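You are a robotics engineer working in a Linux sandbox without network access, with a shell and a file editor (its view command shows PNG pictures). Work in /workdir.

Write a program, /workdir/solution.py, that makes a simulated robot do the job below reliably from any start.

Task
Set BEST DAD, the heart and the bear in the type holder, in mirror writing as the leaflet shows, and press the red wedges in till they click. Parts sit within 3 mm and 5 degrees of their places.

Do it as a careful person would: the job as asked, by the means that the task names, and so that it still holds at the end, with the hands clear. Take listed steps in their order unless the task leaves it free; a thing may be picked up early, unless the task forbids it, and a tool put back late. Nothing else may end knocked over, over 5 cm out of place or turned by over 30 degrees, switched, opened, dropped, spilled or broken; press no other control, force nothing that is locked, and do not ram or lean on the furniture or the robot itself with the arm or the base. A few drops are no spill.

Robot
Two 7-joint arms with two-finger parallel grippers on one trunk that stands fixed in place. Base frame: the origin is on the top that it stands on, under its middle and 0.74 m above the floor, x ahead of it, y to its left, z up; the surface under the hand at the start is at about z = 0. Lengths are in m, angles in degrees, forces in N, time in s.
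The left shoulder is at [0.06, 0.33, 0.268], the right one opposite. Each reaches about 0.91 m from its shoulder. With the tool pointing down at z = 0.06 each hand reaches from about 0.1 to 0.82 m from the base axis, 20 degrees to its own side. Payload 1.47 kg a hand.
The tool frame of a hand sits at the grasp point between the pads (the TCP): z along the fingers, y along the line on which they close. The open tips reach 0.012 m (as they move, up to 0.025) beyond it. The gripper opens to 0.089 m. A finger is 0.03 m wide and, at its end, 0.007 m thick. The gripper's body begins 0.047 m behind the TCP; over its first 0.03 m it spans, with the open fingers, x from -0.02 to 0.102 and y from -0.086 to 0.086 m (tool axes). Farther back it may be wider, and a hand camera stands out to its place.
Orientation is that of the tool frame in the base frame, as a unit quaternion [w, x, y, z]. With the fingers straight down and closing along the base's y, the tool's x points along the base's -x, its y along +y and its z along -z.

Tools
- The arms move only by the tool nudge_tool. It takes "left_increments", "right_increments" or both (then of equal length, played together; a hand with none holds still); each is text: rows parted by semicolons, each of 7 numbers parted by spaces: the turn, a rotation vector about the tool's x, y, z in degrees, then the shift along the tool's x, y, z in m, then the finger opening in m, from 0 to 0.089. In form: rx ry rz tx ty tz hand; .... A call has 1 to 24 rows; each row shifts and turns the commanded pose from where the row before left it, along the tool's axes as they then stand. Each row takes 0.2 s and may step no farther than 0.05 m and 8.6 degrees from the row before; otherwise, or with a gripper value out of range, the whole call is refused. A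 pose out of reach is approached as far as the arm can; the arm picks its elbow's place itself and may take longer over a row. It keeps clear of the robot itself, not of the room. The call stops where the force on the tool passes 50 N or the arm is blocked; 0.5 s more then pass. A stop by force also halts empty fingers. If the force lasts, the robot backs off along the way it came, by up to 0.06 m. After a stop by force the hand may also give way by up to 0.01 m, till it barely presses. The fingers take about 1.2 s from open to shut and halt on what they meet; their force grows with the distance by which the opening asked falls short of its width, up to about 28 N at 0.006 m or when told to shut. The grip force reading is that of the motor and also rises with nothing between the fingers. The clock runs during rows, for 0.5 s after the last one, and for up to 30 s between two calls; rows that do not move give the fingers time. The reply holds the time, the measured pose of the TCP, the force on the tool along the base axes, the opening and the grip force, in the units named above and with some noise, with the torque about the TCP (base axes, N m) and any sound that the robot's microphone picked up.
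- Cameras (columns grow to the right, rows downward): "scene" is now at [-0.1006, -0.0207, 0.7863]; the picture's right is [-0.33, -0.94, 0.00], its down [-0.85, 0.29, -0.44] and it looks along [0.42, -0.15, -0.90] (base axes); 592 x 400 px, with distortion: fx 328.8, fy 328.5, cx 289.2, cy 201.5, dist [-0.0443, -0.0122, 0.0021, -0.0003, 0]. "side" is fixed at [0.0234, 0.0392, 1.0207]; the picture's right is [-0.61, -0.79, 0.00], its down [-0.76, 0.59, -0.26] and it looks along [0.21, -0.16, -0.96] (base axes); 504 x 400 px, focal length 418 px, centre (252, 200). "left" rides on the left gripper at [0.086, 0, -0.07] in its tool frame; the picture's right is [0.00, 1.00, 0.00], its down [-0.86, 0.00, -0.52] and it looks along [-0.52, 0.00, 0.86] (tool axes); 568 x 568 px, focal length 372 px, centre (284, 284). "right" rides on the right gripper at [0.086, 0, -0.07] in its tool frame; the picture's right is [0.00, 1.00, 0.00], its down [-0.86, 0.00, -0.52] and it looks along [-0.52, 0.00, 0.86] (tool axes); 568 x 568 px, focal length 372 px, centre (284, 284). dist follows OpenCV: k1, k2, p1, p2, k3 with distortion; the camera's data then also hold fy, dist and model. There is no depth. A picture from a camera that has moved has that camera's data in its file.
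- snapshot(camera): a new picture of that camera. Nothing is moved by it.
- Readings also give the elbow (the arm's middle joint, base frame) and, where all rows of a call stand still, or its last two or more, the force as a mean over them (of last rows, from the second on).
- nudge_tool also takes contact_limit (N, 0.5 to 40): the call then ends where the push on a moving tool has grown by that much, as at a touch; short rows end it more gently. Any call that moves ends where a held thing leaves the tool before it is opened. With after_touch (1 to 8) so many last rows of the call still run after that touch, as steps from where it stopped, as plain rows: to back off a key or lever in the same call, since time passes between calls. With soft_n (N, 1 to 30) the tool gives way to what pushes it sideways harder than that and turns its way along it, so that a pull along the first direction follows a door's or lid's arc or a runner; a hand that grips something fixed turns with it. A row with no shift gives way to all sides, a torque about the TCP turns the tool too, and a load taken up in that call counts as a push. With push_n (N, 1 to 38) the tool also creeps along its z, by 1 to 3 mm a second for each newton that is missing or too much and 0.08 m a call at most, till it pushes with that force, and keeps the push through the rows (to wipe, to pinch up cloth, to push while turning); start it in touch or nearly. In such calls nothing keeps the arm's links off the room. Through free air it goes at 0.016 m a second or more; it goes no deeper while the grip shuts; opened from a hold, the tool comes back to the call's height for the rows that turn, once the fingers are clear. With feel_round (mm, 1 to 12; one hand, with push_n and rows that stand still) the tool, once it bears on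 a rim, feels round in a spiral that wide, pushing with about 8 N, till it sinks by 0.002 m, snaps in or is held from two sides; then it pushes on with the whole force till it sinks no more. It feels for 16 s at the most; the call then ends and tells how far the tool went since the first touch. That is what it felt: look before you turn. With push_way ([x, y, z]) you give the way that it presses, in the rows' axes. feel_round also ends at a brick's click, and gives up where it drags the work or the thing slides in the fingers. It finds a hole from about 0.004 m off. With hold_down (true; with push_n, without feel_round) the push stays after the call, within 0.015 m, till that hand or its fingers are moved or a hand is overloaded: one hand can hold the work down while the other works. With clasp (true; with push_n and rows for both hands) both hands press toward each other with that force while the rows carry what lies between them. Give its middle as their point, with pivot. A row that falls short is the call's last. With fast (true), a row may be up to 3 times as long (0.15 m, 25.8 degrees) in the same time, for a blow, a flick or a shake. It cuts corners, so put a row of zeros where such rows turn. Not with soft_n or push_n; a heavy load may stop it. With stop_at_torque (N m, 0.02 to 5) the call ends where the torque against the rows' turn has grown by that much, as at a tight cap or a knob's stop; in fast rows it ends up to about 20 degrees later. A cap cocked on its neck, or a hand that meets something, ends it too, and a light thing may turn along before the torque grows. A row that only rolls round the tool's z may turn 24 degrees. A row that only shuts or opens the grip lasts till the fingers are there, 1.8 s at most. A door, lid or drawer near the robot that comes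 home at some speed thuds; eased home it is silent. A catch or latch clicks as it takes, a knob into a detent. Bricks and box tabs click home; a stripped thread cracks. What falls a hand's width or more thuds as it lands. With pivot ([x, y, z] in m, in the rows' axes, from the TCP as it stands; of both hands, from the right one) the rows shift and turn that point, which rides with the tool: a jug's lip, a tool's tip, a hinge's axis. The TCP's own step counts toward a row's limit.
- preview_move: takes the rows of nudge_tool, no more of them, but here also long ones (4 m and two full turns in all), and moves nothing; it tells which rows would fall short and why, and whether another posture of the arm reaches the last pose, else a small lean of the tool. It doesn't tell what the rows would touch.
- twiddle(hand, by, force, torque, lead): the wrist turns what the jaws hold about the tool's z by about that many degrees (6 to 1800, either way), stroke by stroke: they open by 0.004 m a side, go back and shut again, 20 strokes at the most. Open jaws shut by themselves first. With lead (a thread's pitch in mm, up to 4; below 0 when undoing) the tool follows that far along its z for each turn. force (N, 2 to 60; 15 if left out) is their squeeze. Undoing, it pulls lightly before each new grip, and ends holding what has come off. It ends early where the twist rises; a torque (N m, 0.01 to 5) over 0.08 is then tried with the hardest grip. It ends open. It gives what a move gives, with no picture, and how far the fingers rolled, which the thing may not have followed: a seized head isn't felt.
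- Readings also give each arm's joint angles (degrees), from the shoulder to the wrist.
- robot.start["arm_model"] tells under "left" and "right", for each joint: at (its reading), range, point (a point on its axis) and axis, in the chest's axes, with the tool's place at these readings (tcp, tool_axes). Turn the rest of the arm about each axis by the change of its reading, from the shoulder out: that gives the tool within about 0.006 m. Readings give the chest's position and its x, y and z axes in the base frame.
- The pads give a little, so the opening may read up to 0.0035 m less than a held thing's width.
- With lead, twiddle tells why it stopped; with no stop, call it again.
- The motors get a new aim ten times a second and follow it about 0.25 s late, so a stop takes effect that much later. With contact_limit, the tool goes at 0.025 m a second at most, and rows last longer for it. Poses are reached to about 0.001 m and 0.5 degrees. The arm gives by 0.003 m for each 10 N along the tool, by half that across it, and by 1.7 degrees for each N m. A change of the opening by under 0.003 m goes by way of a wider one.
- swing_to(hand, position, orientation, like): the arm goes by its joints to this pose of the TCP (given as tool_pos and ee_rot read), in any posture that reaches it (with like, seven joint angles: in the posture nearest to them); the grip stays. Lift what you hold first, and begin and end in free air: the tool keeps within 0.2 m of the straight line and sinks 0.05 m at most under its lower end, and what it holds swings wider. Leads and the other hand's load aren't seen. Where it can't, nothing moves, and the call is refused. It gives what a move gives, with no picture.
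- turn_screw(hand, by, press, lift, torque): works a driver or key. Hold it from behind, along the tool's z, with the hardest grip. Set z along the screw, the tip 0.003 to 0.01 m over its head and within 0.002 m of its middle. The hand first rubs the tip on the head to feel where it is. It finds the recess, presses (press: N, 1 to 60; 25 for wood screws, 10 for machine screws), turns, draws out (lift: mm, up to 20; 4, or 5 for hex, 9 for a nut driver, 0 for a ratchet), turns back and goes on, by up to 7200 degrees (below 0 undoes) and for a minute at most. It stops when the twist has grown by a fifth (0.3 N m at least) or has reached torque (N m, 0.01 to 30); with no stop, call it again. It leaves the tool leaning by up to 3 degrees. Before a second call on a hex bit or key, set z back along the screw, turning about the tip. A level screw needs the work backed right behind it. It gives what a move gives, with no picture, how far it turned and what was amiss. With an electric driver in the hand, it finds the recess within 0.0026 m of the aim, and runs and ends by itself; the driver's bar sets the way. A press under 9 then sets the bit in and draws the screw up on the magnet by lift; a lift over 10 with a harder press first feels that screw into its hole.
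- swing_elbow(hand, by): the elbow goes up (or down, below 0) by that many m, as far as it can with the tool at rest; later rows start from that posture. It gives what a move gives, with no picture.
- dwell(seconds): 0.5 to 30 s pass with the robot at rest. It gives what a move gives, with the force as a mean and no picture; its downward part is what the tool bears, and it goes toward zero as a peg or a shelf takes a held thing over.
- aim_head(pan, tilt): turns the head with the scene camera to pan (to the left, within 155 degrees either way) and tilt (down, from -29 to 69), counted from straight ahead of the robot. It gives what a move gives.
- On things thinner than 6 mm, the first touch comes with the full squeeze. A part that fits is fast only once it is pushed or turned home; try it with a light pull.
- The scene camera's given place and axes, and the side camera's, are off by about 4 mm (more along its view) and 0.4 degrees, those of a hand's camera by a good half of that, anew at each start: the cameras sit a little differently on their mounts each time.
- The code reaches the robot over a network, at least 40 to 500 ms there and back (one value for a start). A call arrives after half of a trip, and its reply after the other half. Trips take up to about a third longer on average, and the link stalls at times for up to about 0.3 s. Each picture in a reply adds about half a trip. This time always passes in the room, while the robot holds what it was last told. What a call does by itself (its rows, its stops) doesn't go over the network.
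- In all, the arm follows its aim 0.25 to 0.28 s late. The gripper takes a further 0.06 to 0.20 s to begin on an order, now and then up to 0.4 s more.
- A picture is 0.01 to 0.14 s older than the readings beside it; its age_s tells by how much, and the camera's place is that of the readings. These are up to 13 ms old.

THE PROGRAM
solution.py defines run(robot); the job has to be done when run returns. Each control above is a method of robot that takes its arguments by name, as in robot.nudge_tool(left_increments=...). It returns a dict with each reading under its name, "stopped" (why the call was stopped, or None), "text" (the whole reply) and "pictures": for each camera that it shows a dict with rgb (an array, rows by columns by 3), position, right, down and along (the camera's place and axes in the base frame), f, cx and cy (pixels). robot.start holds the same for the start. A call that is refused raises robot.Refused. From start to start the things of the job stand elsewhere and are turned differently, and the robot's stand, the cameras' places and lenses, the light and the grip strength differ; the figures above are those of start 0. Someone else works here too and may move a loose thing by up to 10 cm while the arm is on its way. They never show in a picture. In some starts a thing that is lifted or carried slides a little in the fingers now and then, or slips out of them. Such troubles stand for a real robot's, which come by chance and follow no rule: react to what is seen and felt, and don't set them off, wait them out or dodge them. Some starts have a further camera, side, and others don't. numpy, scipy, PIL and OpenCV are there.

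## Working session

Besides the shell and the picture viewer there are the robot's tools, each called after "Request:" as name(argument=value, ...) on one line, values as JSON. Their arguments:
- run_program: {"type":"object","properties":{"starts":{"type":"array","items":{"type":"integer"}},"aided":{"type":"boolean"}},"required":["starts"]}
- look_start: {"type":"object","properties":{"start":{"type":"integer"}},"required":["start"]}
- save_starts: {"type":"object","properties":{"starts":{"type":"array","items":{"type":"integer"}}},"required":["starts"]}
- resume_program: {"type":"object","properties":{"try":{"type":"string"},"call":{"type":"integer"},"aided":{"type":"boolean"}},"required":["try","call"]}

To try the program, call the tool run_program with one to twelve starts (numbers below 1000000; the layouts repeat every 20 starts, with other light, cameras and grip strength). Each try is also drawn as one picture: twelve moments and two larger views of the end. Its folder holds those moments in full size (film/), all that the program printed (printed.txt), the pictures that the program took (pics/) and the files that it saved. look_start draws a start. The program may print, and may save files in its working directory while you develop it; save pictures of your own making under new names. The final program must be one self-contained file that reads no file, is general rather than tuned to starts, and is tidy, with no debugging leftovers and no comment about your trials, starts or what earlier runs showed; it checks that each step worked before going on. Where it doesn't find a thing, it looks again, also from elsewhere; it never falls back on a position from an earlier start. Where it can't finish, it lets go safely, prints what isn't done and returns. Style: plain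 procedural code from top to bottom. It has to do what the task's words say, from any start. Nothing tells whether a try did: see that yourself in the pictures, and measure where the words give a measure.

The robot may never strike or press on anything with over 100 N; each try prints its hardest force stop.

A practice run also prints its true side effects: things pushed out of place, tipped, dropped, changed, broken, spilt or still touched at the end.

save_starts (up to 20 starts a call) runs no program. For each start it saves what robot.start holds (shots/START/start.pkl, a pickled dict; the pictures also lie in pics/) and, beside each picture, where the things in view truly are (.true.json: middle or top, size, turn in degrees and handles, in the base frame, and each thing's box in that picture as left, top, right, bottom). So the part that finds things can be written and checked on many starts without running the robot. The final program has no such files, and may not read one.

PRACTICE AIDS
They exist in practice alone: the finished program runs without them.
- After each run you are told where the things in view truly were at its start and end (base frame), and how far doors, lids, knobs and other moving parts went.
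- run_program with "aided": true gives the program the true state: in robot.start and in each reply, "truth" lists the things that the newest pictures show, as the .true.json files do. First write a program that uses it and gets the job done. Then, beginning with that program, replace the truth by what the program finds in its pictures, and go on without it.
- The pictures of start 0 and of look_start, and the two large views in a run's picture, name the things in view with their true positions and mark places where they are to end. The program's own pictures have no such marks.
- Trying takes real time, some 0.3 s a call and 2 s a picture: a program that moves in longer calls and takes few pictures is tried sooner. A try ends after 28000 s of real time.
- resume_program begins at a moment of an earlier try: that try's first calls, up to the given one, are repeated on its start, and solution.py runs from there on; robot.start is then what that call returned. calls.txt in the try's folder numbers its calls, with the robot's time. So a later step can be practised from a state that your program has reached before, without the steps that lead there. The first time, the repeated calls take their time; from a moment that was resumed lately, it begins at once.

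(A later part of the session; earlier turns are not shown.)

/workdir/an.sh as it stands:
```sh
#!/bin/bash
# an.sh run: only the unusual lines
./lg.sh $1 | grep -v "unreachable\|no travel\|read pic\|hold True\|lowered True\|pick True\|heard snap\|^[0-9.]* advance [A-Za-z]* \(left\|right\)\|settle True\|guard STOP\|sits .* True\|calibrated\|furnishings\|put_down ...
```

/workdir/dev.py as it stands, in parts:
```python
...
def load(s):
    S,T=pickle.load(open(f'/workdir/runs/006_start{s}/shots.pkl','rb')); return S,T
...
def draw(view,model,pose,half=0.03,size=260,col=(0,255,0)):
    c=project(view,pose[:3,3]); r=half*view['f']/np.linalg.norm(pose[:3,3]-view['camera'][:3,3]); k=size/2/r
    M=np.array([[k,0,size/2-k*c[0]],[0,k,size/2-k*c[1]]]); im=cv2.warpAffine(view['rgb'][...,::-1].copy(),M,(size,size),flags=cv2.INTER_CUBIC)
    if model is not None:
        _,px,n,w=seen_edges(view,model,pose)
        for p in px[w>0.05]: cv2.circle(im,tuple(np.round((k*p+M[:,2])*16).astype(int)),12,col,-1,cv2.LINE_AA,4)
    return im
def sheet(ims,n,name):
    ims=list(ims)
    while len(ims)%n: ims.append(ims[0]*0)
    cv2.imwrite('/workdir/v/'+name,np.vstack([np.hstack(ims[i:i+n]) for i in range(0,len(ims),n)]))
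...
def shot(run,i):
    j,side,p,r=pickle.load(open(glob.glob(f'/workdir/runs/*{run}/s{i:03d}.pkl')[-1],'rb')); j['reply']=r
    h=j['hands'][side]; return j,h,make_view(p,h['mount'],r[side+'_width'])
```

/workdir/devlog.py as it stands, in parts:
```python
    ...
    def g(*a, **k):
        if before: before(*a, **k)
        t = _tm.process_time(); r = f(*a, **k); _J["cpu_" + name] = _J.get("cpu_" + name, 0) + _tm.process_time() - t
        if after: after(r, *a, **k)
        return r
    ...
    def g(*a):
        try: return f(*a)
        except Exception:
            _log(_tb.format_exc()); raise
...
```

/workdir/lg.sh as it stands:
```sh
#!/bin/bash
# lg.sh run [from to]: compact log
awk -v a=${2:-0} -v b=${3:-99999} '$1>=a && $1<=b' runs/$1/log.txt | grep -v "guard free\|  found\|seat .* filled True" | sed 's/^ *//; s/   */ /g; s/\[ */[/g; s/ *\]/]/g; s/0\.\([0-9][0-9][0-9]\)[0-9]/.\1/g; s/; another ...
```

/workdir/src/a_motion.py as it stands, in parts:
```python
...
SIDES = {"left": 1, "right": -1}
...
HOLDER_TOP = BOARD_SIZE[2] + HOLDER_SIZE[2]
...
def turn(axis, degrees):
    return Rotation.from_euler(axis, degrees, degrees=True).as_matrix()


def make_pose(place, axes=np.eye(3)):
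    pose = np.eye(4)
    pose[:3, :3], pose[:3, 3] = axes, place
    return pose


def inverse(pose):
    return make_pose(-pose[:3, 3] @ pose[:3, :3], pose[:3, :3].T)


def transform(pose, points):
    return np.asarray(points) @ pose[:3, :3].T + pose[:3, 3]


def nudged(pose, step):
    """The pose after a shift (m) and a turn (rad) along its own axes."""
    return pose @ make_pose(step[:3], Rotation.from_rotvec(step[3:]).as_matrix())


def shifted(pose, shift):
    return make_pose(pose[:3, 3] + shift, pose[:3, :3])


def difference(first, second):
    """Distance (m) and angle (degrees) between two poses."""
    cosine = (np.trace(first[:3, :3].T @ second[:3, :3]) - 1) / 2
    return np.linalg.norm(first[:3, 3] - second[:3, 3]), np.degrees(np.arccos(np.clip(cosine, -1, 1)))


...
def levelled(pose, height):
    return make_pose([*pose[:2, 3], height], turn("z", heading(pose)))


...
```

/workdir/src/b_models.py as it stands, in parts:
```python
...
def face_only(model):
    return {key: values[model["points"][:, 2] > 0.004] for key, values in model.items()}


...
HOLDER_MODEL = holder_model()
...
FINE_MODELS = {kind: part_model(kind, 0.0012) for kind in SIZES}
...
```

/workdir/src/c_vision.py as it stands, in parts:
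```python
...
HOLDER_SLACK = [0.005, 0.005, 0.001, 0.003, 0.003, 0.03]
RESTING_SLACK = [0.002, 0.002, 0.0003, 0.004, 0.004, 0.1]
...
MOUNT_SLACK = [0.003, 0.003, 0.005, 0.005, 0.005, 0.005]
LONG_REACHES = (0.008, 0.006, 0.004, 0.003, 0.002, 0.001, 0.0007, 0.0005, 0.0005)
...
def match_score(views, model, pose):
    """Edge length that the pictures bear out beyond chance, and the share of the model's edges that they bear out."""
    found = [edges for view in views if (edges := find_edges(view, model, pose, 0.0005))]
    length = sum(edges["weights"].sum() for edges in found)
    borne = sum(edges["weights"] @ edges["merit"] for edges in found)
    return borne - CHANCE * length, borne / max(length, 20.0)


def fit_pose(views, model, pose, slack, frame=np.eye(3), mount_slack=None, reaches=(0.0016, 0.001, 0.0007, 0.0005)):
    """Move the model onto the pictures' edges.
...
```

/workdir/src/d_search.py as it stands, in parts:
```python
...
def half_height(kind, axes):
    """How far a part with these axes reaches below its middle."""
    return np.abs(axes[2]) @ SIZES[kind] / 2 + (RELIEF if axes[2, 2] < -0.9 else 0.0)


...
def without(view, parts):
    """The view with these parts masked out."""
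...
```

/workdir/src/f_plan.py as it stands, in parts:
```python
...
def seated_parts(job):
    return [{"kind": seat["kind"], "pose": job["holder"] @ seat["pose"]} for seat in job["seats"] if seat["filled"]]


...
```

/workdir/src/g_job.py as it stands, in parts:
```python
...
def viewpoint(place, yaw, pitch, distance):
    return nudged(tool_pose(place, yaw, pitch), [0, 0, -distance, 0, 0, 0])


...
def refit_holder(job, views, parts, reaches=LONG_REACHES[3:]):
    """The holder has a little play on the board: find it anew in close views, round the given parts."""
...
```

```bash
cd /workdir && cp -r src bak/src_023 && ./an.sh 023_start82 | grep -v "  found" | head -130
```

```text
485.9 put_down (.183 -.024 .028 | -35 60 0) None
485.9 # empty_hand
489.5 advance -> False
489.5 # look_again
517.7 review 4 BES......... [.319 -.099]
633.8 !! stopped in row 18 (left hand): the held thing left the tool; the commanded pose is now the measured one
633.8 ! nudge_tool left heard None | stopped stopped in row 18 (left hand): the held thing left the tool; the commanded pose is now the measured one |
633.8 put_down (.309 .093 .037 | 51 60 0) None
633.8 # empty_hand
637.4 advance -> False
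637.4 # look_again
655.7 sits B False pic 46 [1.1 -0.1 0.][0.1 0. 0.] 0.43
655.7 review 4 ............ [.319 -.099]
695.3 askew pic 52 4 [0.341 -0.176 0.024] B +z7 (.340 -.174 .025) yaw -90.5 sc 143 sh 0.45 lead 21
695.3 askew pic 52 4 [0.341 -0.159 0.024] B +z0 (.340 -.176 .025) yaw -90.6 sc 186 sh 0.52 lead 49
695.3 askew pic 52 4 [0.34 -0.159 0.02] E +z12 (.340 -.156 .026) yaw -89.3 sc 52 sh 0.48 lead 10
695.3 clear_away right E +z12 (.340 -.156 .026) yaw -89.3 sc 52 sh 0.48 lead 10
741.7 clear -> None
741.7 clear_away left E +z0 (.341 -.159 .024) yaw -90.0 sc 61 sh 0.69 lead 26
780.1 askew pic 56 2 [0.341 -0.159 0.025] E +z12 (.336 -.160 .021) yaw -91.9 sc 29 sh 0.55 lead 9
802.4 clear -> None
802.4 clear_away left S +z0 (.340 -.143 .025) yaw -90.5 sc 134 sh 0.58 lead 33
863.6 clear -> False
863.6 # look_again
888.7 sits B False pic 63 [0.5 -0.3 0.1][0. 0. -0.5] 0.42
888.7 review 4 ............ [.319 -.099]
935.3 clear_away right E +z0 (.340 -.158 .025) yaw -89.9 sc 140 sh 0.57 lead 34
991.8 clear -> False
991.8 # look_again
1019.6 sits E False pic 74 [1.2 -0. 0.][-0. 0. 0.9] 0.23
1019.6 review 4 B........... [.319 -.099]
1348.6 pick False (.153 -.134 .038 | -139 0 0) open 0.034 w 0.034 in hand [-0. 0. 27.6]
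1348.6 advance -> False
1348.6 # look_again
1373.7 sits B False pic 98 [1. -0.3 0.][-0. -0. 0.4] 0.44
1373.7 review 4 ............ [.319 -.099]
1419.8 askew pic 104 4 [0.341 -0.176 0.024] B +z0 (.340 -.176 .025) yaw -90.0 sc 152 sh 0.54 lead 23
1419.8 askew pic 104 4 [0.34 -0.143 0.024] S +z4 (.339 -.142 .025) yaw -90.5 sc 78 sh 0.61 lead 33
1419.8 clear_away right T +z0 (.340 -.126 .025) yaw -89.1 sc 144 sh 0.62 lead 44
1484.3 askew pic 107 3 [0.341 -0.113 0.021] T +z0 (.340 -.126 .025) yaw -89.5 sc 109 sh 0.67 lead 16
1523.6 clear -> False
1523.6 # look_again
1540.9 sits T False pic 111 [1. -0. -0.][-0. -0. 0.5] 0.24
1540.9 review 4 BES......... [.319 -.099]
1878.4 !! stopped in row 13 (left hand): the held thing left the tool; the commanded pose is now the measured one
1878.4 ! nudge_tool left heard None | stopped stopped in row 13 (left hand): the held thing left the tool; the commanded pose is now the measured one 
1878.4 lowered False height 31.9
1878.4 # empty_hand
1882.0 seat heart filled False clicked False
1882.0 advance -> False
1882.0 # look_again
1906.4 sits B False pic 134 [0.9 0. 0.][0. -0. 0.1] 0.43
1906.4 review 4 ....DAD..... [.319 -.100]
1952.8 askew pic 140 4 [0.341 -0.159 0.024] E +z17 (.338 -.156 .025) yaw -89.8 sc 54 sh 0.46 lead 39
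1952.8 clear_away right T +z0 (.340 -.127 .025) yaw -89.1 sc 95 sh 0.61 lead 48
2040.9 clear -> False
2040.9 # look_again
2071.2 sits S False pic 147 [-0.3 0.2 0.][0. 0. -0.7] 0.35
2071.2 review 4 BE..DAD..... [.319 -0.1]
2110.2 clear_away left S +z0 (.340 -.140 .025) yaw -90.4 sc 129 sh 0.68 lead 38
2174.6 clear -> False
2174.6 # look_again
2197.2 sits B False pic 158 [0.7 0.2 0.][-0. -0. 0.3] 0.40
2197.2 sits D False pic 158 [0.8 -0.6 0.][0. 0. -0.3] 0.44
2197.2 review 4 ............ [.319 -.100]
2243.7 clear_away right D +z0 (.298 -.135 .025) yaw -89.9 sc 116 sh 0.62 lead 53
2300.4 !! stopped in row 12 (right hand): the held thing left the tool; the commanded pose is now the measured one
2300.4 ! nudge_tool right heard None | stopped stopped in row 12 (right hand): the held thing left the tool; the commanded pose is now the measured on
2300.4 put_down (.127 -.011 .038 | 179 0 -0) None
2300.4 # empty_hand
2304.0 clear -> False
2304.0 # look_again
2332.8 sits S False pic 170 [1.1 0.1 0.][-0. -0. -0.] 0.24
2332.8 sits D False pic 170 [-0.3 0.5 0.][0. -0. 0.8] 0.21
2332.8 review 4 BE..DA...... [.319 -.100]
2730.3 review 4 BESTDADhb... [.319 -.100]
2880.3 # press_wedge
2899.8 ! nudge_tool right heard None | stopped | w 0.0 F [-9.6, -7.8, 23.8] time: 2899.8 / left_tool_pos: [.289, .559, 0.29] / left_ee_rot: [0.0, 0.86
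2911.4 end calls 983 previews 390 pics 203 cpu 383 {'find_route': 5, 'travel': 5, 'make_view': 5, 'fit_pose': 34, 'match_score': 4, 'read_part': 263, 
```

```bash
cd /workdir && ./lg.sh 023_start82 2835 2920 | cut -c1-220; grep -n "2899.8" runs/023_start82/log.txt | cut -c1-700; tail -32 runs/023_start82/calls.txt | cut -c1-200
```

```text
2846.6 settle True [1.4 0.2] -> 1.3 calls 3
2850.2 pick True (.375 -.379 .038 | -104 -0 0) open 0.034 w 0.022 in hand [8.5 0. 28.3]
2858.0 hold True pic 203 [-0.8 -0. 0.][0. -0. -0.] free [-0.7 -0. 0.1][0.1 -0.2 -0.2] holder [-0.1 0.9] -90.47 sh [0.75 0.75 0.89]
2865.9 settle True [0.9 0.2] -> 0.9 calls 3
2874.0 settle True [1.9 0.2] -> 0.2 calls 3
2877.4 guard STOP off [-0.6 -0.1 4.7] F [0.4, 1.4, -0.4] w 0.022 
2877.4 lowered True height 1.7
2880.3 # press_wedge
2897.0 ! nudge_tool right heard snap | guard w 0.0 F [0.8, -0.6, 1.2] 
2897.0 guard STOP off [-0.4 -0.2 4.] F [0.8, -0.6, 1.2] w 0.0 
2899.8 ! nudge_tool right heard None | stopped | w 0.0 F [-9.6, -7.8, 23.8] time: 2899.8 / left_tool_pos: [.289, .559, 0.29] / left_ee_rot: [0.0, 0.867, -0.499, 0.001] / left_force: [-0.6, -
2911.4 end calls 983 previews 390 pics 203 cpu 383 {'find_route': 5, 'travel': 5, 'make_view': 5, 'fit_pose': 34, 'match_score': 4, 'read_part': 263, 'find_parts': 271, 'grips': 7, 'lower_in
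460:2899.8    ! nudge_tool right heard None | stopped  | w 0.0 F [-9.6, -7.8, 23.8] time: 2899.8 / left_tool_pos: [0.2897, 0.5595, 0.29] / left_ee_rot: [0.0, 0.867, -0.499, 0.001] / left_force: [-0.6, -0.2, 0.0] / left_mean force: [0.03, 0.02, -0.07] / left_torque: [0.01, 0.01, 0.02] / left_width: 0.0888 / left_grip_force: 0.0 / left_joint angles: [-45.0, -3
1545 2850.2 s nudge_tool
1546 2850.6 s preview_move
1547 2856.2 s nudge_tool
1548 2858.0 s nudge_tool
1549 2858.3 s snapshot
1550 2860.4 s nudge_tool
1551 2862.2 s nudge_tool
1552 2864.1 s nudge_tool
1553 2865.9 s nudge_tool
1554 2868.5 s nudge_tool
1555 2870.3 s nudge_tool
1556 2872.2 s nudge_tool
1557 2874.0 s nudge_tool
1558 2877.4 s nudge_tool
1559 2878.9 s nudge_tool
1560 2880.3 s nudge_tool
1561 2880.6 s preview_move
1562 2883.0 s nudge_tool
1563 2888.8 s swing_to
1564 2890.1 s dwell
1565 2890.4 s preview_move
1566 2892.9 s nudge_tool
1567 2894.1 s nudge_tool
1568 2897.0 s nudge_tool
1569 2899.8 s nudge_tool
1570 2901.2 s nudge_tool
1571 2901.6 s preview_move
1572 2906.0 s nudge_tool
1573 2907.8 s swing_to
1574 2909.1 s dwell
1575 2909.4 s preview_move
1576 2911.4 s nudge_tool
```

```bash
cd /workdir && for s in 80 84 94 96 116 102 107; do echo "== $s"; ./an.sh 023_start$s | grep -v "  found\|end calls\|^[0-9.]* ! nudge_tool.*held thing" | cut -c1-130 | head -50; done
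```

```text
== 80
759.3 review 4 BESTDADhb... [.320 -.100]
873.2 # press_wedge
891.4 ! nudge_tool left heard None | stopped | w 0.0 F [-5.9, 8.8, 23.9] time: 891.4 / left_tool_pos: [.298, -.094, .058] / left_e
923.1 pick False (.402 -.343 .038 | -136 0 -0) open 0.034 w 0.034 in hand [-8.5 0. 28.3]
923.1 advance -> False
923.1 # look_again
949.8 review 4 BESTDADhbww. [.320 -.100]
== 84
219.8 !! stopped in row 2 (right hand): the held thing left the tool; the commanded pose is now the measured one
219.8 lowered False height 33.1
219.8 # empty_hand
223.0 seat E filled False clicked False
223.0 advance -> False
223.0 # look_again
241.1 review 4 B........... [.319 -0.]
364.7 hold False pic 34 [1.6 -0.3 -0.4][0.1 1.5 0.] free [1.6 -0.3 -0.4][0.1 1.5 0.] holder [0. 0.] -90.23 sh [0.69 0.64 0.69]
364.7 lowered False height 32.3
364.7 # empty_hand
377.5 seat S filled False clicked False
377.5 advance -> False
377.5 # look_again
402.7 review 4 BE.......... [.319 0.]
637.2 # look_again
658.7 review 4 BESTDA...... [.319 0.]
751.0 advance -> None
751.0 # unwind
958.7 hold False pic 79 [-0.2 0.3 -3.][-0. -1. 0.1] free [-0.2 0.3 -3.][-0. -1. 0.1] holder [0. 0.] -90.20 sh [0.56 0.19 0.56]
958.7 lowered False height 30.7
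958.7 # empty_hand
970.2 seat bear filled False clicked False
970.2 advance -> False
970.2 # look_again
984.5 review 4 BESTDADh.... [3.195e-01 -2.000e-04]
1133.7 lowered False height 33.5
1133.7 # empty_hand
1136.8 seat bear filled False clicked False
1136.8 advance -> False
1136.8 # look_again
1154.2 review 4 BESTDADh.... [3.197e-01 -1.000e-04]
1186.2 clear_away right bear -z0 (.319 .046 .026) yaw 90.2 sc 66 sh 0.48 lead 23
1219.9 askew pic 106 2 [0.32 0.047 0.026] bear +z11 (.319 .046 .029) yaw -90.4 sc 131 sh 0.60 lead 63
1239.1 !! stopped in row 3 (right hand): the held thing left the tool; the commanded pose is now the measured one
1239.1 put_down (.339 -.176 .044 | -90 0 -0) None
1239.1 # empty_hand
1242.2 clear -> False
1242.2 # look_again
1256.1 review 4 BESTDADh.... [3.196e-01 -1.000e-04]
1293.9 clear_away left bear -z0 (.318 .045 .025) yaw 89.5 sc 93 sh 0.56 lead 20
1331.7 clear -> False
1331.7 # look_again
1349.7 review 4 BESTDADh.... [3.196e-01 -2.000e-04]
1447.4 sits B False pic 134 [0.7 0.4 0.1][-0. -0. 0.1] 0.43
1447.4 sits D False pic 134 [0.5 0. -0.][-0. 0. 0.5] 0.41
1447.4 review 4 ........b... [3.196e-01 -2.000e-04]
1447.4 # look_again
1471.9 review 4 BESTDADhb... [3.194e-01 -1.000e-04]
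== 94
282.5 !! stopped in row 10 (left hand): the held thing left the tool; the commanded pose is now the measured one
282.5 lowered False height 32.5
282.5 # empty_hand
286.0 seat S filled False clicked False
286.0 advance -> False
286.0 # look_again
302.5 review 4 BE.......... [3.198e-01 -3.000e-04]
621.4 !! stopped in row 15 (right hand): the held thing left the tool; the commanded pose is now the measured one
621.4 lowered False height 32.9
621.4 # empty_hand
624.9 seat D filled False clicked False
624.9 advance -> False
624.9 # look_again
646.0 sits B False pic 46 [0.7 -0.2 0.][-0. -0. 0.7] 0.41
646.0 review 4 ............ [.319 -.000]
691.3 askew pic 52 4 [0.341 -0.076 0.024] B +z1 (.340 -.076 .025) yaw -90.0 sc 183 sh 0.59 lead 23
691.3 askew pic 52 4 [0.341 -0.044 0.024] S +z5 (.340 -.043 .025) yaw -89.4 sc 73 sh 0.66 lead 26
691.3 clear_away left T +z0 (.340 -.027 .025) yaw -89.8 sc 143 sh 0.64 lead 33
753.3 clear -> False
753.3 # look_again
775.3 sits T False pic 57 [1.3 -0.9 0.1][0. -0. 0.5] 0.25
775.3 review 4 BES......... [3.199e-01 -3.000e-04]
937.5 !! stopped in row 7 (left hand): the held thing left the tool; the commanded pose is now the measured one
937.5 lowered False height 17.1
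937.5 # empty_hand
941.1 seat D filled False clicked False
941.1 advance -> False
941.1 # look_again
962.1 review 4 BEST........ [3.2e-01 -3.0e-04]
1007.5 clear_away right D +z0 (.299 -.074 .024) yaw -90.4 sc 201 sh 0.70 lead 90
1057.2 clear -> False
1057.2 # look_again
1075.4 review 4 BEST........ [0.32 -.000]
1436.8 review 4 BESTDADhb... [.319 -.000]
== 96
586.3 askew pic 32 2 [0.135 0.164 0.011] bear -x34 (.148 .181 .011) yaw -0.2 sc 2 sh 0.26 lead 1
592.1 askew pic 33 3 [0.135 0.164 0.011] bear -x38 (.148 .182 .013) yaw 3.5 sc 6 sh 0.27 lead 5
592.1 advance -> False
592.1 # look_again
628.2 review 4 BES......... [2.697e-01 2.000e-04]
731.1 advance -> None
1375.9 hold False pic 73 [0.7 0.5 -1.][0.7 -3. -0.4] free [0.7 0.5 -1.][0.7 -3. -0.4] holder [0. 0.] -90.23 sh [0.71 0.52 0.63]
1375.9 lowered False height 32.9
1375.9 # empty_hand
1391.7 seat bear filled False clicked False
1391.7 advance -> False
1391.7 # look_again
1420.1 review 4 BESTDADh.... [2.693e-01 1.000e-04]
1550.7 review 4 BESTDADhb... [2.694e-01 1.000e-04]
== 116
1039.7 hold False pic 62 [2.5 0.3 1.4][-0.5 -13.2 0.8] free [2.5 0.3 1.4][-0.5 -13.2 0.8] holder [0. 0.] -89.92 sh [0.67 0.49 0.51
1039.7 lowered False height 34.8
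1039.7 # empty_hand
1052.0 seat bear filled False clicked False
1052.0 advance -> False
1052.0 # look_again
1076.0 review 4 BESTDADh.... [2.695e-01 -1.000e-04]
1191.9 sits B False pic 79 [-0. 0. 0.][0. 0. -0.4] 0.37
1191.9 sits D False pic 79 [-0. 0.3 0.][0. 0. 0.3] 0.40
1191.9 review 4 ........b... [.269 -.000]
1191.9 # look_again
1217.7 sits B False pic 83 [0.5 -0.1 0.1][0. 0. 0.3] 0.41
1217.7 review 4 ....DADhb... [.269 -.000]
1256.8 askew pic 89 4 [0.29 -0.044 0.024] S +z15 (.291 -.041 .025) yaw -84.5 sc 48 sh 0.51 lead 15
1256.8 clear_away right T +z0 (.290 -.027 .025) yaw -89.2 sc 95 sh 0.51 lead 63
1331.5 clear -> False
1331.5 # look_again
1357.4 sits B False pic 96 [-0.2 0.3 0.][0. 0. -0.4] 0.28
1357.4 review 4 ....DADhb... [.269 -.000]
1397.6 clear_away left E +z0 (.290 -.050 .025) yaw -88.8 sc 145 sh 0.62 lead 38
1450.4 clear -> False
1450.4 # look_again
1473.7 sits B False pic 107 [0.1 -0.1 0.][0. 0. -1.8] 0.24
1473.7 review 4 ....DADhb... [.269 -.000]
1508.4 clear_away right B +z0 (.290 -.068 .025) yaw -88.5 sc 131 sh 0.56 lead 48
1554.5 clear -> False
1554.5 # look_again
1579.4 sits B False pic 118 [-0. 0.1 -0.][0. -0. -0.3] 0.18
1579.4 review 4 ....DADhb... [2.693e-01 -2.000e-04]
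1931.5 sits B False pic 144 [0.7 -0.2 0.1][-0. -0.1 0.1] 0.43
1931.5 review 4 ....DADhb... [.268 -.000]
1931.5 # look_again
1957.3 sits B False pic 148 [0.7 -0.3 0.1][0. -0.1 0.2] 0.42
1957.3 review 4 ....DADhb... [.269 -.000]
1997.4 askew pic 154 4 [0.29 -0.076 0.024] B +z0 (.290 -.076 .025) yaw -90.3 sc 160 sh 0.55 lead 27
1997.4 askew pic 154 4 [0.29 -0.044 0.024] S +z13 (.289 -.041 .028) yaw -92.2 sc 40 sh 0.46 lead 16
1997.4 askew pic 154 4 [0.292 -0.042 0.02] S +z12 (.287 -.043 .024) yaw -92.9 sc 32 sh 0.39 lead 9
1997.4 askew pic 154 4 [0.312 0.087 0.02] None
1997.4 clear_away right S +z13 (.289 -.041 .028) yaw -92.2 sc 40 sh 0.46 lead 16
2036.0 clear -> None
2036.0 clear_away left S +z0 (.289 -.043 .024) yaw -89.8 sc 49 sh 0.69 lead 15
2075.1 clear -> None
2075.1 clear_away left E +z0 (.290 -.059 .025) yaw -89.2 sc 119 sh 0.53 lead 10
2089.6 clear -> None
2089.6 clear_away right E +z0 (.289 -.059 .024) yaw -90.0 sc 35 sh 0.56 lead 15
2150.6 clear -> None
2150.6 clear_away right T +z0 (.290 -.027 .024) yaw -88.9 sc 114 sh 0.56 lead 82
2175.6 pick False (.290 -.018 .052 | 91 0 0) open 0.034 w .034 in hand [9. -0. 27.6]
2175.6 clear -> False
2175.6 # look_again
== 102
1026.8 review 4 BESTDADhb... [.319 -.100]
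1139.7 # press_wedge
1155.6 ! nudge_tool right heard None | stopped | w 0.0 F [-7.6, -6.2, 24.6] time: 1155.6 / left_tool_pos: [0.29, 0.56, 0.29] / lef
1208.7 lowered False height 22.5
1208.7 # empty_hand
1226.4 seat wedge filled False clicked False
1226.4 advance -> False
1226.4 # look_again
1254.5 sits bear False pic 68 [0.1 -0.4 0.2][-0. -0.1 0.1] 0.42
1254.5 review 4 BESTDADh.ww. [.319 -.100]
1297.6 clear_away left bear -z0 (.319 -.054 .026) yaw 90.0 sc 121 sh 0.66 lead 24
1347.8 clear -> False
1347.8 # look_again
1364.0 sits bear False pic 79 [0.3 0.4 0.][0. 0.1 -0.3] 0.15
1364.0 review 4 BESTDADh.ww. [.319 -.099]
1491.8 review 4 BESTDADhbww. [.319 -.100]
== 107
208.6 hold False pic 17 [1. 0.5 0.5][0.1 2. 0.] free [1. 0.5 0.5][0.1 2. 0.] holder [0. 0.] -90.13 sh [0.77 0.66 0.75]
208.6 lowered False height 33.0
208.6 # empty_hand
223.6 seat B filled False clicked False
223.6 advance -> False
223.6 # look_again
254.8 review 4 ............ [.269 .050]
389.2 advance -> None
925.6 review 4 BESTDADhb... [.269 .050]
```

```bash
cd /workdir && sed -n 30,60p dev.py; cat > /tmp/groups.py <<'E'
exec(open('/workdir/dev.py').read())
import os
def groups(run):
    fs=sorted(glob.glob(f'/workdir/runs/{run}/s[0-9]*.pkl')); out=[]; cur=[]
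    for f in fs:
        job,side,pic,rep=pickle.load(open(f,'rb')); k=None
        if 'holder' in job and any(s['used'] for s in job['seats']):
            t=job['hands'][side]['aim']
            for j,(yaw,pitch,d) in enumerate(((80,0,.1),(160,20,.13),(180,-10,.07),(255,0,.1))):
                a,b=difference(t,viewpoint(job['holder'][:3,3],yaw*SIDES[side],pitch,d))
                if a<.004 and b<2: k=j
        if cur and (k is None or k==0): out.append(cur); cur=[]
        if k is not None: cur.append(int(os.path.basename(f)[1:4]))
    if cur: out.append(cur)
    return [g for g in out if len(g)>=2]
if __name__=='__main__':
    G={}
    for d in sorted(glob.glob('/workdir/runs/02[123]_*')):
        r=os.path.basename(d); G[r]=groups(r); print(r,[g[-1] for g in G[r]])
    pickle.dump(G,open('/tmp/G.pkl','wb'))
E
python /tmp/groups.py
```

```text
def shot(run,i):
    j,side,p,r=pickle.load(open(glob.glob(f'/workdir/runs/*{run}/s{i:03d}.pkl')[-1],'rb')); j['reply']=r
    h=j['hands'][side]; return j,h,make_view(p,h['mount'],r[side+'_width'])
021_start61 [57]
021_start63 [32, 72]
021_start65 [55]
021_start66 [33, 62]
021_start67 [25, 50, 72, 81]
021_start68 [56]
022_start69 [24, 59]
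022_start70 [23, 60]
022_start71 [27, 61, 77]
022_start72 [47]
022_start73 [65]
022_start75 [24, 65]
022_start76 [85, 89, 100, 112, 123, 135, 146, 159, 173, 186, 199, 213, 227, 241, 254]
022_start77 [50]
022_start78 [31, 62]
022_start79 [50]
023_start102 [57, 68, 79, 92]
023_start107 [61]
023_start116 [66, 79, 83, 96, 107, 118, 144, 148, 169]
023_start80 [47, 56]
023_start82 [34, 46, 63, 74, 98, 111, 134, 147, 158, 170, 197]
023_start84 [23, 38, 60, 83, 98, 110, 121, 134, 138]
023_start94 [25, 46, 57, 72, 83, 108]
023_start96 [37, 77, 90]
```

```bash
cd /workdir && cat > /tmp/v1.py <<'E'
exec(open('/workdir/dev.py').read())
G=pickle.load(open('/tmp/G.pkl','rb'))
ims=[]
for run,last,si in (('023_start116',79,0),('023_start82',46,0),('023_start102',68,8)):
    g=[g for g in G[run] if g[-1]==last][0]
    S=[shot(run,i) for i in g]; job=S[-1][0]; views=[s[2] for s in S]
    refit_holder(job,views,[],LONG_REACHES)
    seat=job['seats'][si]; model=face_only(FINE_MODELS[seat['kind']])
    goal=nudged(job['holder']@seat['pose'],[-0.0005,0,0,0,0,0])
    pose,_=fit_pose(views,model,goal,[0.001,0.001,0.00005,0.002,0.002,0.02],reaches=LONG_REACHES[4:])
    print(run,[round(match_score([v],model,pose)[1],2) for v in views],[round(match_score([v],model,fit_pose([v],model,pose,[0.001,0.001,0.00005,0.002,0.002,0.02],reaches=LONG_REACHES[5:])[0])[1],2) for v in views])
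    ims+=[draw(v,model,pose,half=0.045 if si==8 else 0.03,size=280) for v in views]
sheet(ims,4,'sits.png')
E
python /tmp/v1.py
```

```text
023_start116 [np.float64(0.56), np.float64(0.34), np.float64(0.27), np.float64(0.31)] [np.float64(0.58), np.float64(0.61), np.float64(0.31), np.float64(0.35)]
023_start82 [np.float64(0.5), np.float64(0.63), np.float64(0.27), np.float64(0.31)] [np.float64(0.5), np.float64(0.64), np.float64(0.58), np.float64(0.66)]
023_start102 [np.float64(0.35), np.float64(0.66), np.float64(0.3), np.float64(0.35)] [np.float64(0.63), np.float64(0.66), np.float64(0.57), np.float64(0.69)]
```

View /workdir/v/sits.png

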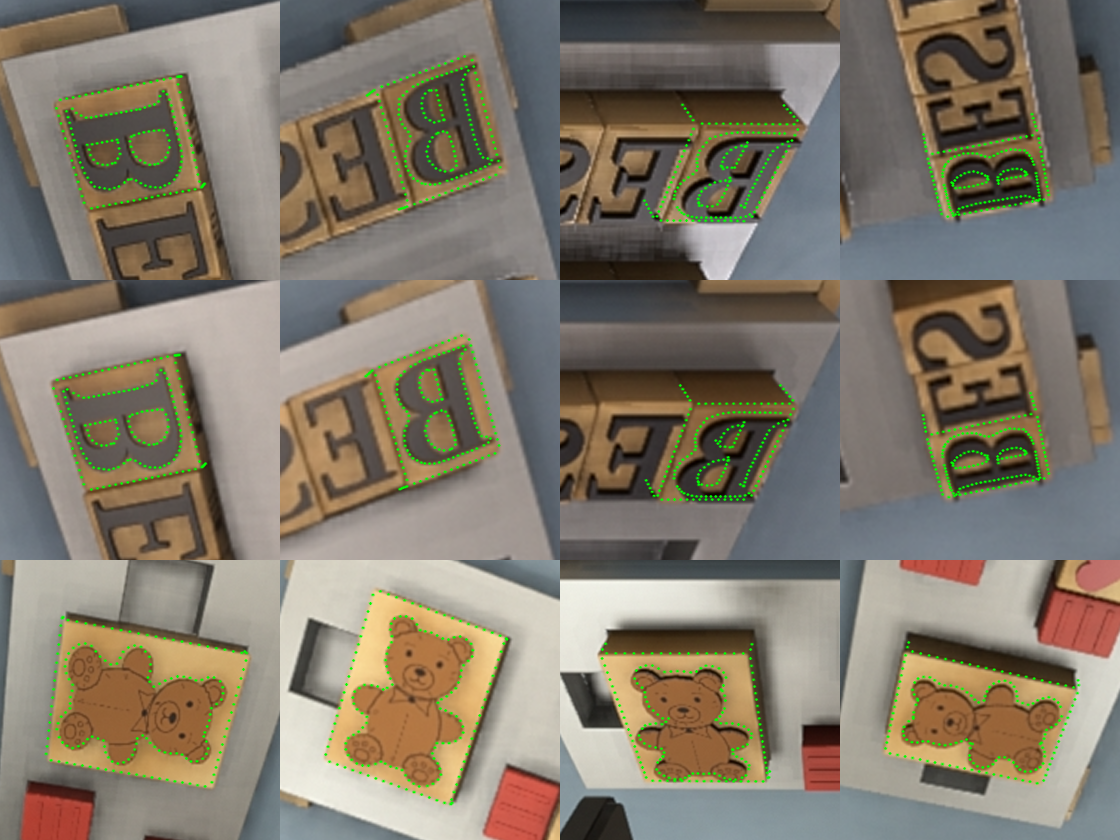

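```bash
cd /workdir && cat > /tmp/v2.py <<'E'
exec(open('/workdir/dev.py').read())
G=pickle.load(open('/tmp/G.pkl','rb'))
for run in ('023_start116','023_start82','023_start102'):
  for g in G[run][:5]:
    S=[shot(run,i) for i in g]; job=S[-1][0]; views=[s[2] for s in S]
    refit_holder(job,views,[],LONG_REACHES); out=''
    for v in views:
        m=without(v,seated_parts(job))
        seen,_=fit_pose([m],HOLDER_MODEL,job['holder'],[0.001,0.001,0.001,0.003,0.003,0.005],reaches=LONG_REACHES[4:])
        d=inverse(job['holder'])@seen
        out+=' %s%s %.2f>%.2f'%(np.round(d[:3,3]*1000,1),np.round(Rotation.from_matrix(d[:3,:3]).as_rotvec(degrees=True),1),match_score([m],HOLDER_MODEL,job['holder'])[1],match_score([m],HOLDER_MODEL,seen)[1])
    print(run[9:],g[-1],S[0][1]['side'][0],out.replace('  ',' ').replace('0.','.'))
E
python /tmp/v2.py; grep -h calibrated runs/023_start{116,82,102}/log.txt
```

```text
116 66 r  [-.1 .1 -.2][-. -.3 -.1] .83>.87 [-.1 -. -.3][ . -.1 -. ] .86>.86 [.1 .2 .1][-.  .2 .1] .82>.85 [ .2 -.1 -.2][.1 .2 . ] .85>.88
116 79 l  [-.8 .2 . ][-.1 .1 . ] .67>.89 [ .2 -.1 .2][ .1 -.1 -. ] .82>.85 [.4 .2 .9][ .2 .1 -.2] .63>.86 [-.1 .6 .3][-. -.1 -. ] .48>.84
116 83 l  [-.5 -.  . ][ .1 .1 -. ] .65>.74 [-. -.1 -.1][-. -.1 -. ] .78>.80 [.3 .3 .8][ .2 .1 -. ] .52>.67 [-.  .4 .7][ .1 -.1 -.1] .54>.71
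116 96 r  [-. . -.][-. -.2 -.1] .80>.81 [-. . .][ .1 -.1 -. ] .83>.84 [.3 .1 .3][ .  .2 -.1] .77>.81 [-.1 -.1 -.2][ .1 .3 -. ] .81>.83
116 107 l  [-.2 -.  .2][. .1 .1] .82>.86 [-.1 -.4 .4][ .1 -.1 -. ] .72>.84 [.2 .1 .3][ .3 .1 -. ] .78>.82 [.1 .4 .5][-. -.2 . ] .67>.82
82 34 r  [.1 .1 .4][-.1 -.1 -. ] .80>.84 [-.2 .1 .6][-. -.  .1] .81>.84 [ .1 -.  .8][ .1 -.  . ] .55>.86 [-.1 .  .5][ .  .1 -. ] .76>.82
82 46 l  [ .4 -.1 .7][-.2 .1 .1] .75>.85 [-.1 .  .9][-.1 -.  . ] .79>.85 [.4 .3 1.1][.2 . . ] .55>.83 [-.  .2 .7][-. -.1 . ] .72>.81
82 63 l  [.2 .1 .7][-.1 .1 . ] .75>.81 [-.1 -.3 1. ][-.1 -.1 -. ] .70>.82 [-.1 .2 1.2][ .1 -.  . ] .48>.80 [-.  .3 .8][-. -.1 -. ] .68>.78
82 74 r  [-.  .1 .1][-.1 -.1 -. ] .79>.81 [-.1 -.1 .4][-. -.1 .1] .80>.83 [-.3 .2 1. ][ .2 -.1 .1] .55>.83 [.1 .1 .4][ .  .1 -. ] .77>.81
82 98 l  [.1 .2 .7][-.2 .1 . ] .75>.85 [-.2 -.2 .8][-. -. -.1] .75>.85 [.2 .6 1.1][ .2 . -.1] .69>.84 [-. -.1 .5][-. -.1 -. ] .74>.80
102 57 r  [. .3 .2][-.1 -. -. ] .73>.82 [. . .3][. .1 .1] .84>.85 [.1 .1 1. ][ .3 .2 -.1] .46>.86 [-. -.1 .7][.1 .1 . ] .77>.88
102 68 r  [.1 .5 .4][-. -. -.1] .49>.82 [-. -.1 .5][ . . -.] .80>.85 [-.4 .1 1.1][ .3 .2 -.2] .44>.86 [-.3 .1 .4][ .1 .1 -.1] .72>.87
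102 79 l  [.1 .4 .3][-.  .2 .1] .65>.85 [-.1 -.1 .4][.1 .1 . ] .81>.84 [.1 .1 .9][ .1 .1 -. ] .50>.82 [-. -.  .2][-.1 -.1 . ] .81>.82
102 92 l  [.1 .2 .3][-.1 .2 -. ] .78>.86 [-.2 .  .5][ . -. -.1] .81>.84 [-.4 .3 1. ][ .1 .1 -. ] .59>.85 [ . -.2 .6][-. -.1 -.1] .75>.80
  72.0 calibrated right 4 [-1.8  1.2 -0.6 -0.6  0.7 -1.3] share 0.85 [ 0.2697 -0.    ]
 112.1 calibrated left 4 [-1.8  0.1  3.6  2.4 -1.3 -2.7] share 0.86 [ 0.2695 -0.0003]
  80.2 calibrated right 4 [ 2.   2.2  3.2  2.4 -2.9  7.6] share 0.82 [ 0.3199 -0.0998]
 119.5 calibrated left 4 [ 1.1  1.2  2.2  2.3 -0.2 -0.7] share 0.82 [ 0.3198 -0.0998]
  75.5 calibrated right 4 [ 1.6  0.5 -2.5  4.3 -9.9  0.3] share 0.82 [ 0.3196 -0.1   ]
 113.1 calibrated left 4 [-1.3  0.1 -6.8 -1.2  1.1 -1.1] share 0.83 [ 0.3197 -0.0998]
```

```bash
cd /workdir && cat > /tmp/v3.py <<'E'
exec(open('/workdir/dev.py').read())
import os
def calgroups(run):
    out={}
    for i in range(5,18):
        job,side,pic,rep=pickle.load(open(f'/workdir/runs/{run}/s{i:03d}.pkl','rb'))
        if 'holder' in job and not job['hands'][side]['mount'].any():
            t=job['hands'][side]['aim']
            if t[2,3]<0.2: out.setdefault(side,[]).append(i)
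    return out
if __name__=='__main__':
  for d in sorted(glob.glob('/workdir/runs/02[23]_*')):
    run=os.path.basename(d)
    for side,g in calgroups(run).items():
        S=[shot(run,i) for i in g]; job=S[-1][0]; views=[s[2] for s in S]
        h,m=fit_pose(views,HOLDER_MODEL,job['holder'],HOLDER_SLACK,mount_slack=MOUNT_SLACK,reaches=LONG_REACHES)
        s1=match_score(views,HOLDER_MODEL,h)[1]; s2=match_score(views,HOLDER_MODEL,levelled(h,HOLDER_TOP))[1]
        h2,m2=fit_pose(views,HOLDER_MODEL,job['holder'],[.005,.005,.00005,.0003,.0003,.03],mount_slack=MOUNT_SLACK,reaches=LONG_REACHES)
        print(run[9:],side[0],'dz %.2f'%((h[2,3]-HOLDER_TOP)*1000),'tilt',np.round(np.degrees(h[:2,2]),2),'share %.2f levelled %.2f tight %.2f'%(s1,s2,match_score(views,HOLDER_MODEL,levelled(h2,HOLDER_TOP))[1]),np.round((m2-m)*1000,1),np.round((h2-h)[:2,3]*1000,2))
E
python /tmp/v3.py
```

```text
69 r dz -0.19 tilt [0.02 0.02] share 0.83 levelled 0.82 tight 0.83 [-0.   0.2 -0.1  0.7  0.2 -0.8] [-0.01 -0.01]
69 l dz 0.21 tilt [0.04 0.05] share 0.85 levelled 0.84 tight 0.85 [-0.1 -0.2  0.1 -0.6  0.5 -1.6] [ 0.   -0.02]
70 r dz 0.12 tilt [-0.19  0.07] share 0.83 levelled 0.82 tight 0.83 [-0.  -0.3  0.1 -1.2  0.1 -1.5] [ 0.02 -0.02]
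70 l dz 0.94 tilt [-0.1  0.2] share 0.85 levelled 0.72 tight 0.83 [-0.4 -1.2  0.7 -4.1  2.6 -7.6] [ 0.05 -0.08]
71 r dz 0.73 tilt [-0.13 -0.08] share 0.86 levelled 0.75 tight 0.85 [-0.1 -1.   0.5 -3.5  0.5  0.9] [0.03 0.01]
71 l dz 0.27 tilt [-0.09 -0.01] share 0.81 levelled 0.80 tight 0.81 [-0.  -0.4  0.2 -1.3  0.1  0.2] [0.02 0.  ]
72 r dz 0.52 tilt [-0.05 -0.05] share 0.84 levelled 0.78 tight 0.84 [-0.  -0.7  0.4 -2.2 -0.1  0.8] [0.02 0.03]
72 l dz 0.88 tilt [-0.04  0.12] share 0.85 levelled 0.72 tight 0.83 [-0.5 -1.   0.7 -3.2  3.  -7.4] [ 0.04 -0.05]
73 r dz 0.27 tilt [-0.15 -0.04] share 0.86 levelled 0.85 tight 0.86 [ 0.1 -0.4  0.2 -1.6 -0.5  1.4] [0.02 0.01]
73 l dz -0.07 tilt [-0.18  0.01] share 0.82 levelled 0.82 tight 0.82 [ 0.  -0.1 -0.1 -0.5 -0.  -0.7] [0.02 0.01]
75 r dz -0.22 tilt [0.09 0.05] share 0.85 levelled 0.84 tight 0.85 [-0.   0.3 -0.2  1.1  0.4 -1.6] [-0.02 -0.02]
75 l dz -0.10 tilt [ 0.07 -0.04] share 0.83 levelled 0.83 tight 0.83 [ 0.   0.2 -0.1  0.7 -0.3  1. ] [-0.01  0.01]
76 r dz -0.21 tilt [ 0.03 -0.02] share 0.80 levelled 0.79 tight 0.80 [-0.   0.3 -0.1  0.9  0.   0.4] [-0.01 -0.  ]
76 l dz -0.21 tilt [0.15 0.08] share 0.82 levelled 0.81 tight 0.82 [ 0.   0.3 -0.1  1.2 -0.  -1.6] [-0.02 -0.02]
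77 r dz 0.17 tilt [-0.09 -0.03] share 0.85 levelled 0.84 tight 0.85 [ 0.  -0.3  0.1 -1.  -0.2  1.1] [0.02 0.01]
77 l dz 0.77 tilt [-0.09 -0.02] share 0.86 levelled 0.74 tight 0.84 [-0.2 -0.9  0.6 -2.9  1.3 -1. ] [ 0.03 -0.03]
78 r dz -0.06 tilt [-0.07  0.03] share 0.81 levelled 0.81 tight 0.81 [-0.   0.  -0.  -0.1  0.1 -0.8] [ 0.01 -0.01]
78 l dz 0.92 tilt [-0.1   0.08] share 0.85 levelled 0.71 tight 0.84 [-0.1 -1.   0.7 -3.1  0.6 -2.6] [ 0.04 -0.04]
79 r dz 0.08 tilt [-0.15  0.09] share 0.83 levelled 0.82 tight 0.83 [-0.  -0.2  0.  -0.8  0.3 -2. ] [ 0.02 -0.01]
79 l dz -0.23 tilt [0.05 0.12] share 0.85 levelled 0.84 tight 0.85 [-0.   0.3 -0.2  0.8  0.3 -3.3] [-0.01 -0.02]
102 r dz 0.46 tilt [-0.01 -0.15] share 0.82 levelled 0.78 tight 0.81 [ 0.3 -0.6  0.4 -1.9 -1.7  5. ] [0.03 0.04]
102 l dz 0.42 tilt [ 0.04 -0.03] share 0.83 levelled 0.79 tight 0.82 [-0.1 -0.4  0.3 -1.2  0.4  0.6] [ 0.01 -0.01]
107 r dz 0.93 tilt [ 0.01 -0.08] share 0.85 levelled 0.70 tight 0.84 [ 0.1 -1.   0.7 -3.4 -1.   2.7] [0.03 0.05]
107 l dz 0.07 tilt [-0.04 -0.14] share 0.82 levelled 0.81 tight 0.82 [ 0.1 -0.   0.  -0.  -0.7  4.1] [0.   0.03]
116 r dz -0.03 tilt [0.06 0.06] share 0.85 levelled 0.85 tight 0.85 [-0.   0.1 -0.   0.4  0.3 -1.8] [-0.01 -0.01]
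116 l dz 0.51 tilt [-0.06  0.1 ] share 0.86 levelled 0.80 tight 0.86 [-0.1 -0.6  0.4 -1.9  1.1 -3.4] [ 0.02 -0.04]
80 r dz -0.09 tilt [-0.06  0.13] share 0.85 levelled 0.84 tight 0.85 [-0.   0.1 -0.1  0.4  0.5 -3.7] [-0.   -0.03]
80 l dz -0.72 tilt [-0.1   0.07] share 0.85 levelled 0.75 tight 0.84 [ 0.1  0.6 -0.5  1.8 -0.5 -0.4] [-0.01 -0.  ]
82 r dz 0.46 tilt [ 0.05 -0.02] share 0.82 levelled 0.78 tight 0.82 [-0.2 -0.5  0.4 -1.4  1.  -1.3] [0.03 0.  ]
82 l dz 0.83 tilt [-0.02  0.  ] share 0.82 levelled 0.70 tight 0.81 [-0.1 -0.9  0.6 -2.9  0.2  0.2] [ 0.04 -0.  ]
84 r dz 0.42 tilt [-0.13 -0.  ] share 0.86 levelled 0.82 tight 0.85 [ 0.  -0.5  0.3 -1.9 -0.2  0.1] [0.03 0.01]
84 l dz -0.16 tilt [ 0.1  -0.06] share 0.84 levelled 0.83 tight 0.84 [ 0.1  0.3 -0.1  1.  -0.5  1.9] [-0.01  0.02]
94 r dz 0.85 tilt [-0.08  0.23] share 0.86 levelled 0.75 tight 0.84 [-0.2 -0.9  0.6 -3.3  1.6 -8.7] [ 0.02 -0.03]
94 l dz -0.23 tilt [-0.11  0.14] share 0.86 levelled 0.85 tight 0.86 [-0.   0.1 -0.2  0.1  0.4 -3.6] [ 0.01 -0.02]
96 r dz 0.70 tilt [-0.02 -0.03] share 0.80 levelled 0.71 tight 0.79 [-0.  -0.8  0.5 -2.6  0.4 -1.5] [0.02 0.02]
96 l dz 0.22 tilt [0.06 0.02] share 0.83 levelled 0.82 tight 0.82 [-0.1 -0.2  0.2 -0.6  0.4 -0.9] [ 0.01 -0.01]
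```

```bash
cd /workdir && cat > /tmp/v4.py <<'E'
exec(open('/tmp/v3.py').read().split("if __name__")[0])
import re
for run in ('022_start70','022_start72','022_start78','023_start107','023_start80','023_start94','023_start82'):
    L=open(f'/workdir/runs/{run}/log.txt').read().split('\n'); H={'left':[],'right':[]}; side=None
    for l in L:
        m=re.search(r' advance (\w+) (left|right)',l)
        if m: kind,side=m.groups()
        m=re.search(r'lowered True height (\S+)',l)
        if m and kind!='wedge': H[side].append(float(m.group(1)))
    for side,g in calgroups(run).items():
        S=[shot(run,i) for i in g]; job=S[-1][0]; views=[s[2] for s in S]; f0=views[0]['f']; out=''
        for k in (0.994,0.997,1,1.003,1.006):
            for v in views: v['f']=f0*k
            h,m=fit_pose(views,HOLDER_MODEL,job['holder'],HOLDER_SLACK,mount_slack=MOUNT_SLACK,reaches=LONG_REACHES)
            out+=' | %.2f %.3f'%((h[2,3]-HOLDER_TOP)*1000,match_score(views,HOLDER_MODEL,h)[1])
        print(run[9:],side[0],'f %.1f'%f0,out,'| floor at',np.round(np.median(H[side]),1) if H[side] else None,len(H[side]))
E
python /tmp/v4.py
```

```text
70 r f 372.4  | 0.42 0.828 | 0.27 0.830 | 0.12 0.830 | -0.00 0.830 | -0.13 0.828 | floor at None 0
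70 l f 372.4  | 1.21 0.845 | 1.07 0.848 | 0.94 0.848 | 0.82 0.848 | 0.71 0.847 | floor at 0.8 9
72 r f 372.4  | 0.79 0.839 | 0.66 0.839 | 0.52 0.839 | 0.37 0.839 | 0.22 0.836 | floor at 0.8 8
72 l f 372.4  | 1.18 0.842 | 1.03 0.844 | 0.88 0.846 | 0.75 0.846 | 0.63 0.845 | floor at 0.7 1
78 r f 372.4  | 0.21 0.816 | 0.08 0.815 | -0.06 0.815 | -0.21 0.812 | -0.34 0.809 | floor at 0.8 3
78 l f 372.4  | 1.14 0.854 | 1.03 0.854 | 0.92 0.853 | 0.81 0.851 | 0.70 0.847 | floor at 0.6 6
107 r f 372.4  | 1.19 0.851 | 1.06 0.853 | 0.93 0.853 | 0.80 0.851 | 0.67 0.848 | floor at 1.3 4
107 l f 372.4  | 0.39 0.817 | 0.23 0.817 | 0.07 0.817 | -0.09 0.816 | -0.24 0.814 | floor at 0.5 5
80 r f 372.4  | 0.18 0.851 | 0.05 0.851 | -0.09 0.850 | -0.22 0.849 | -0.35 0.847 | floor at 0.8 4
80 l f 372.4  | -0.48 0.851 | -0.59 0.852 | -0.72 0.853 | -0.84 0.852 | -0.97 0.851 | floor at 0.4 5
94 r f 372.4  | 1.14 0.864 | 1.00 0.864 | 0.85 0.862 | 0.70 0.860 | 0.55 0.856 | floor at 1.2 3
94 l f 372.4  | -0.00 0.860 | -0.12 0.863 | -0.23 0.864 | -0.34 0.864 | -0.47 0.862 | floor at 0.4 7
82 r f 372.4  | 0.68 0.821 | 0.57 0.821 | 0.46 0.820 | 0.35 0.818 | 0.22 0.815 | floor at 1.0 5
82 l f 372.4  | 1.07 0.822 | 0.95 0.822 | 0.83 0.822 | 0.73 0.820 | 0.61 0.818 | floor at 0.9 10
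```

```bash
cd /workdir && cat > /tmp/v5.py <<'E'
exec(open('/tmp/v3.py').read().split("if __name__")[0])
import re
rows=[]
for d in sorted(glob.glob('/workdir/runs/02[123]_*')):
    run=os.path.basename(d)
    if run=='022_start76': continue
    L=open(f'{d}/log.txt').read().split('\n'); cal={}
    for side,g in calgroups(run).items():
        S=[shot(run,i) for i in g]; job=S[-1][0]; views=[s[2] for s in S]
        h,m=fit_pose(views,HOLDER_MODEL,job['holder'],HOLDER_SLACK,mount_slack=MOUNT_SLACK,reaches=LONG_REACHES)
        h2,m2=fit_pose(views,HOLDER_MODEL,job['holder'],[.005,.005,.00005,.003,.003,.03],mount_slack=MOUNT_SLACK,reaches=LONG_REACHES)
        h3,m3=fit_pose(views,HOLDER_MODEL,job['holder'],[.005,.005,.00005,.0003,.0003,.03],mount_slack=MOUNT_SLACK,reaches=LONG_REACHES)
        cal[side]=[(m,0),(m,h[2,3]-HOLDER_TOP),(m2,0),(m3,0)]
    last=None
    for l in L:
        m=re.search(r'read pic (\d+) 1 (\w+) \+z0 ',l)
        if m: last=(int(m.group(1)),m.group(2))
        elif 'read pic' in l: last=None
        m=re.search(r'hold True pic (\d+)',l)
        if m and last and int(m.group(1))==last[0]+1:
            j0,h0,v0=shot(run,last[0]); j1,h1,v1=shot(run,last[0]+1); kind=h1['load']['kind']; model=FINE_MODELS[kind]
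            P=[p for p in j0['parts'] if p['kind']==kind or 1]; P=min(P,key=lambda p:np.linalg.norm(p['pose'][:3,3]-transform(v0['tool'],[0,0,.065])))
            ll=[x for x in L if f'read pic {last[0]} 1' in x][-1]; q=re.search(r'\((\S+) (\S+) (\S+)\) yaw (\S+)',ll); q=list(map(float,q.groups()))
            zs=min((half_height(kind,np.eye(3))+z for z in (0,.009)),key=lambda z:abs(z-q[2]))
            g0=make_pose([q[0],q[1],zs],turn('z',q[3])); res=[]; P0=None
            for mount,dz in cal[h1['side']]:
                a={**v0,'camera':shifted(nudged(v0['told'],mount),[0,0,-dz])}; b={**v1,'camera':nudged(v1['told'],mount)}
                Pk=shifted(fit_pose([a],model,g0,RESTING_SLACK)[0],[0,0,dz])
                if P0 is None: P0=Pk
                load=h1['load']['pose']
                if kind=='wedge': break
                e=load@inverse(P0)@Pk; e[1,3]=0; e=v1['tool']@e
                firm,_=fit_pose([b],model,e,[0.001,0.0005,0.00003,0.001,0.001,0.005],e[:3,:3])
                res.append(((firm-e)[:3,3]@v1['tool'][:3,:3])[:2]*1000)
            if res: rows.append((run,h1['side'],cal[h1['side']][1][1]*1000,np.array(res)))
R=np.array([r[3] for r in rows]); dz=np.array([r[2] for r in rows]); print(len(R))
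for k,n in enumerate(('now','arm offset','tight z','tight z+tilt')): print(n,'mean',R[:,k].mean(0),'sd',R[:,k].std(0),'slope vs dz',np.round(np.polyfit(dz,R[:,k,0],1),2))
E
python /tmp/v5.py; grep -c "hold True" runs/023*/log.txt; grep -c "lowered" runs/023*/log.txt
```

```text
204
now mean [-0.17  0.07] sd [0.41 0.19] slope vs dz [-0.24 -0.12]
arm offset mean [-0.14  0.07] sd [0.4  0.19] slope vs dz [-0.08 -0.12]
tight z mean [-0.11  0.06] sd [0.39 0.2 ] slope vs dz [ 0.05 -0.12]
tight z+tilt mean [-0.11  0.12] sd [0.39 0.2 ] slope vs dz [ 0.05 -0.12]
runs/023_start102/log.txt:16
runs/023_start107/log.txt:12
runs/023_start116/log.txt:17
runs/023_start80/log.txt:12
runs/023_start82/log.txt:18
runs/023_start84/log.txt:12
runs/023_start94/log.txt:14
runs/023_start96/log.txt:12
runs/023_start102/log.txt:14
runs/023_start107/log.txt:13
runs/023_start116/log.txt:17
runs/023_start80/log.txt:12
runs/023_start82/log.txt:19
runs/023_start84/log.txt:16
runs/023_start94/log.txt:16
runs/023_start96/log.txt:13
```

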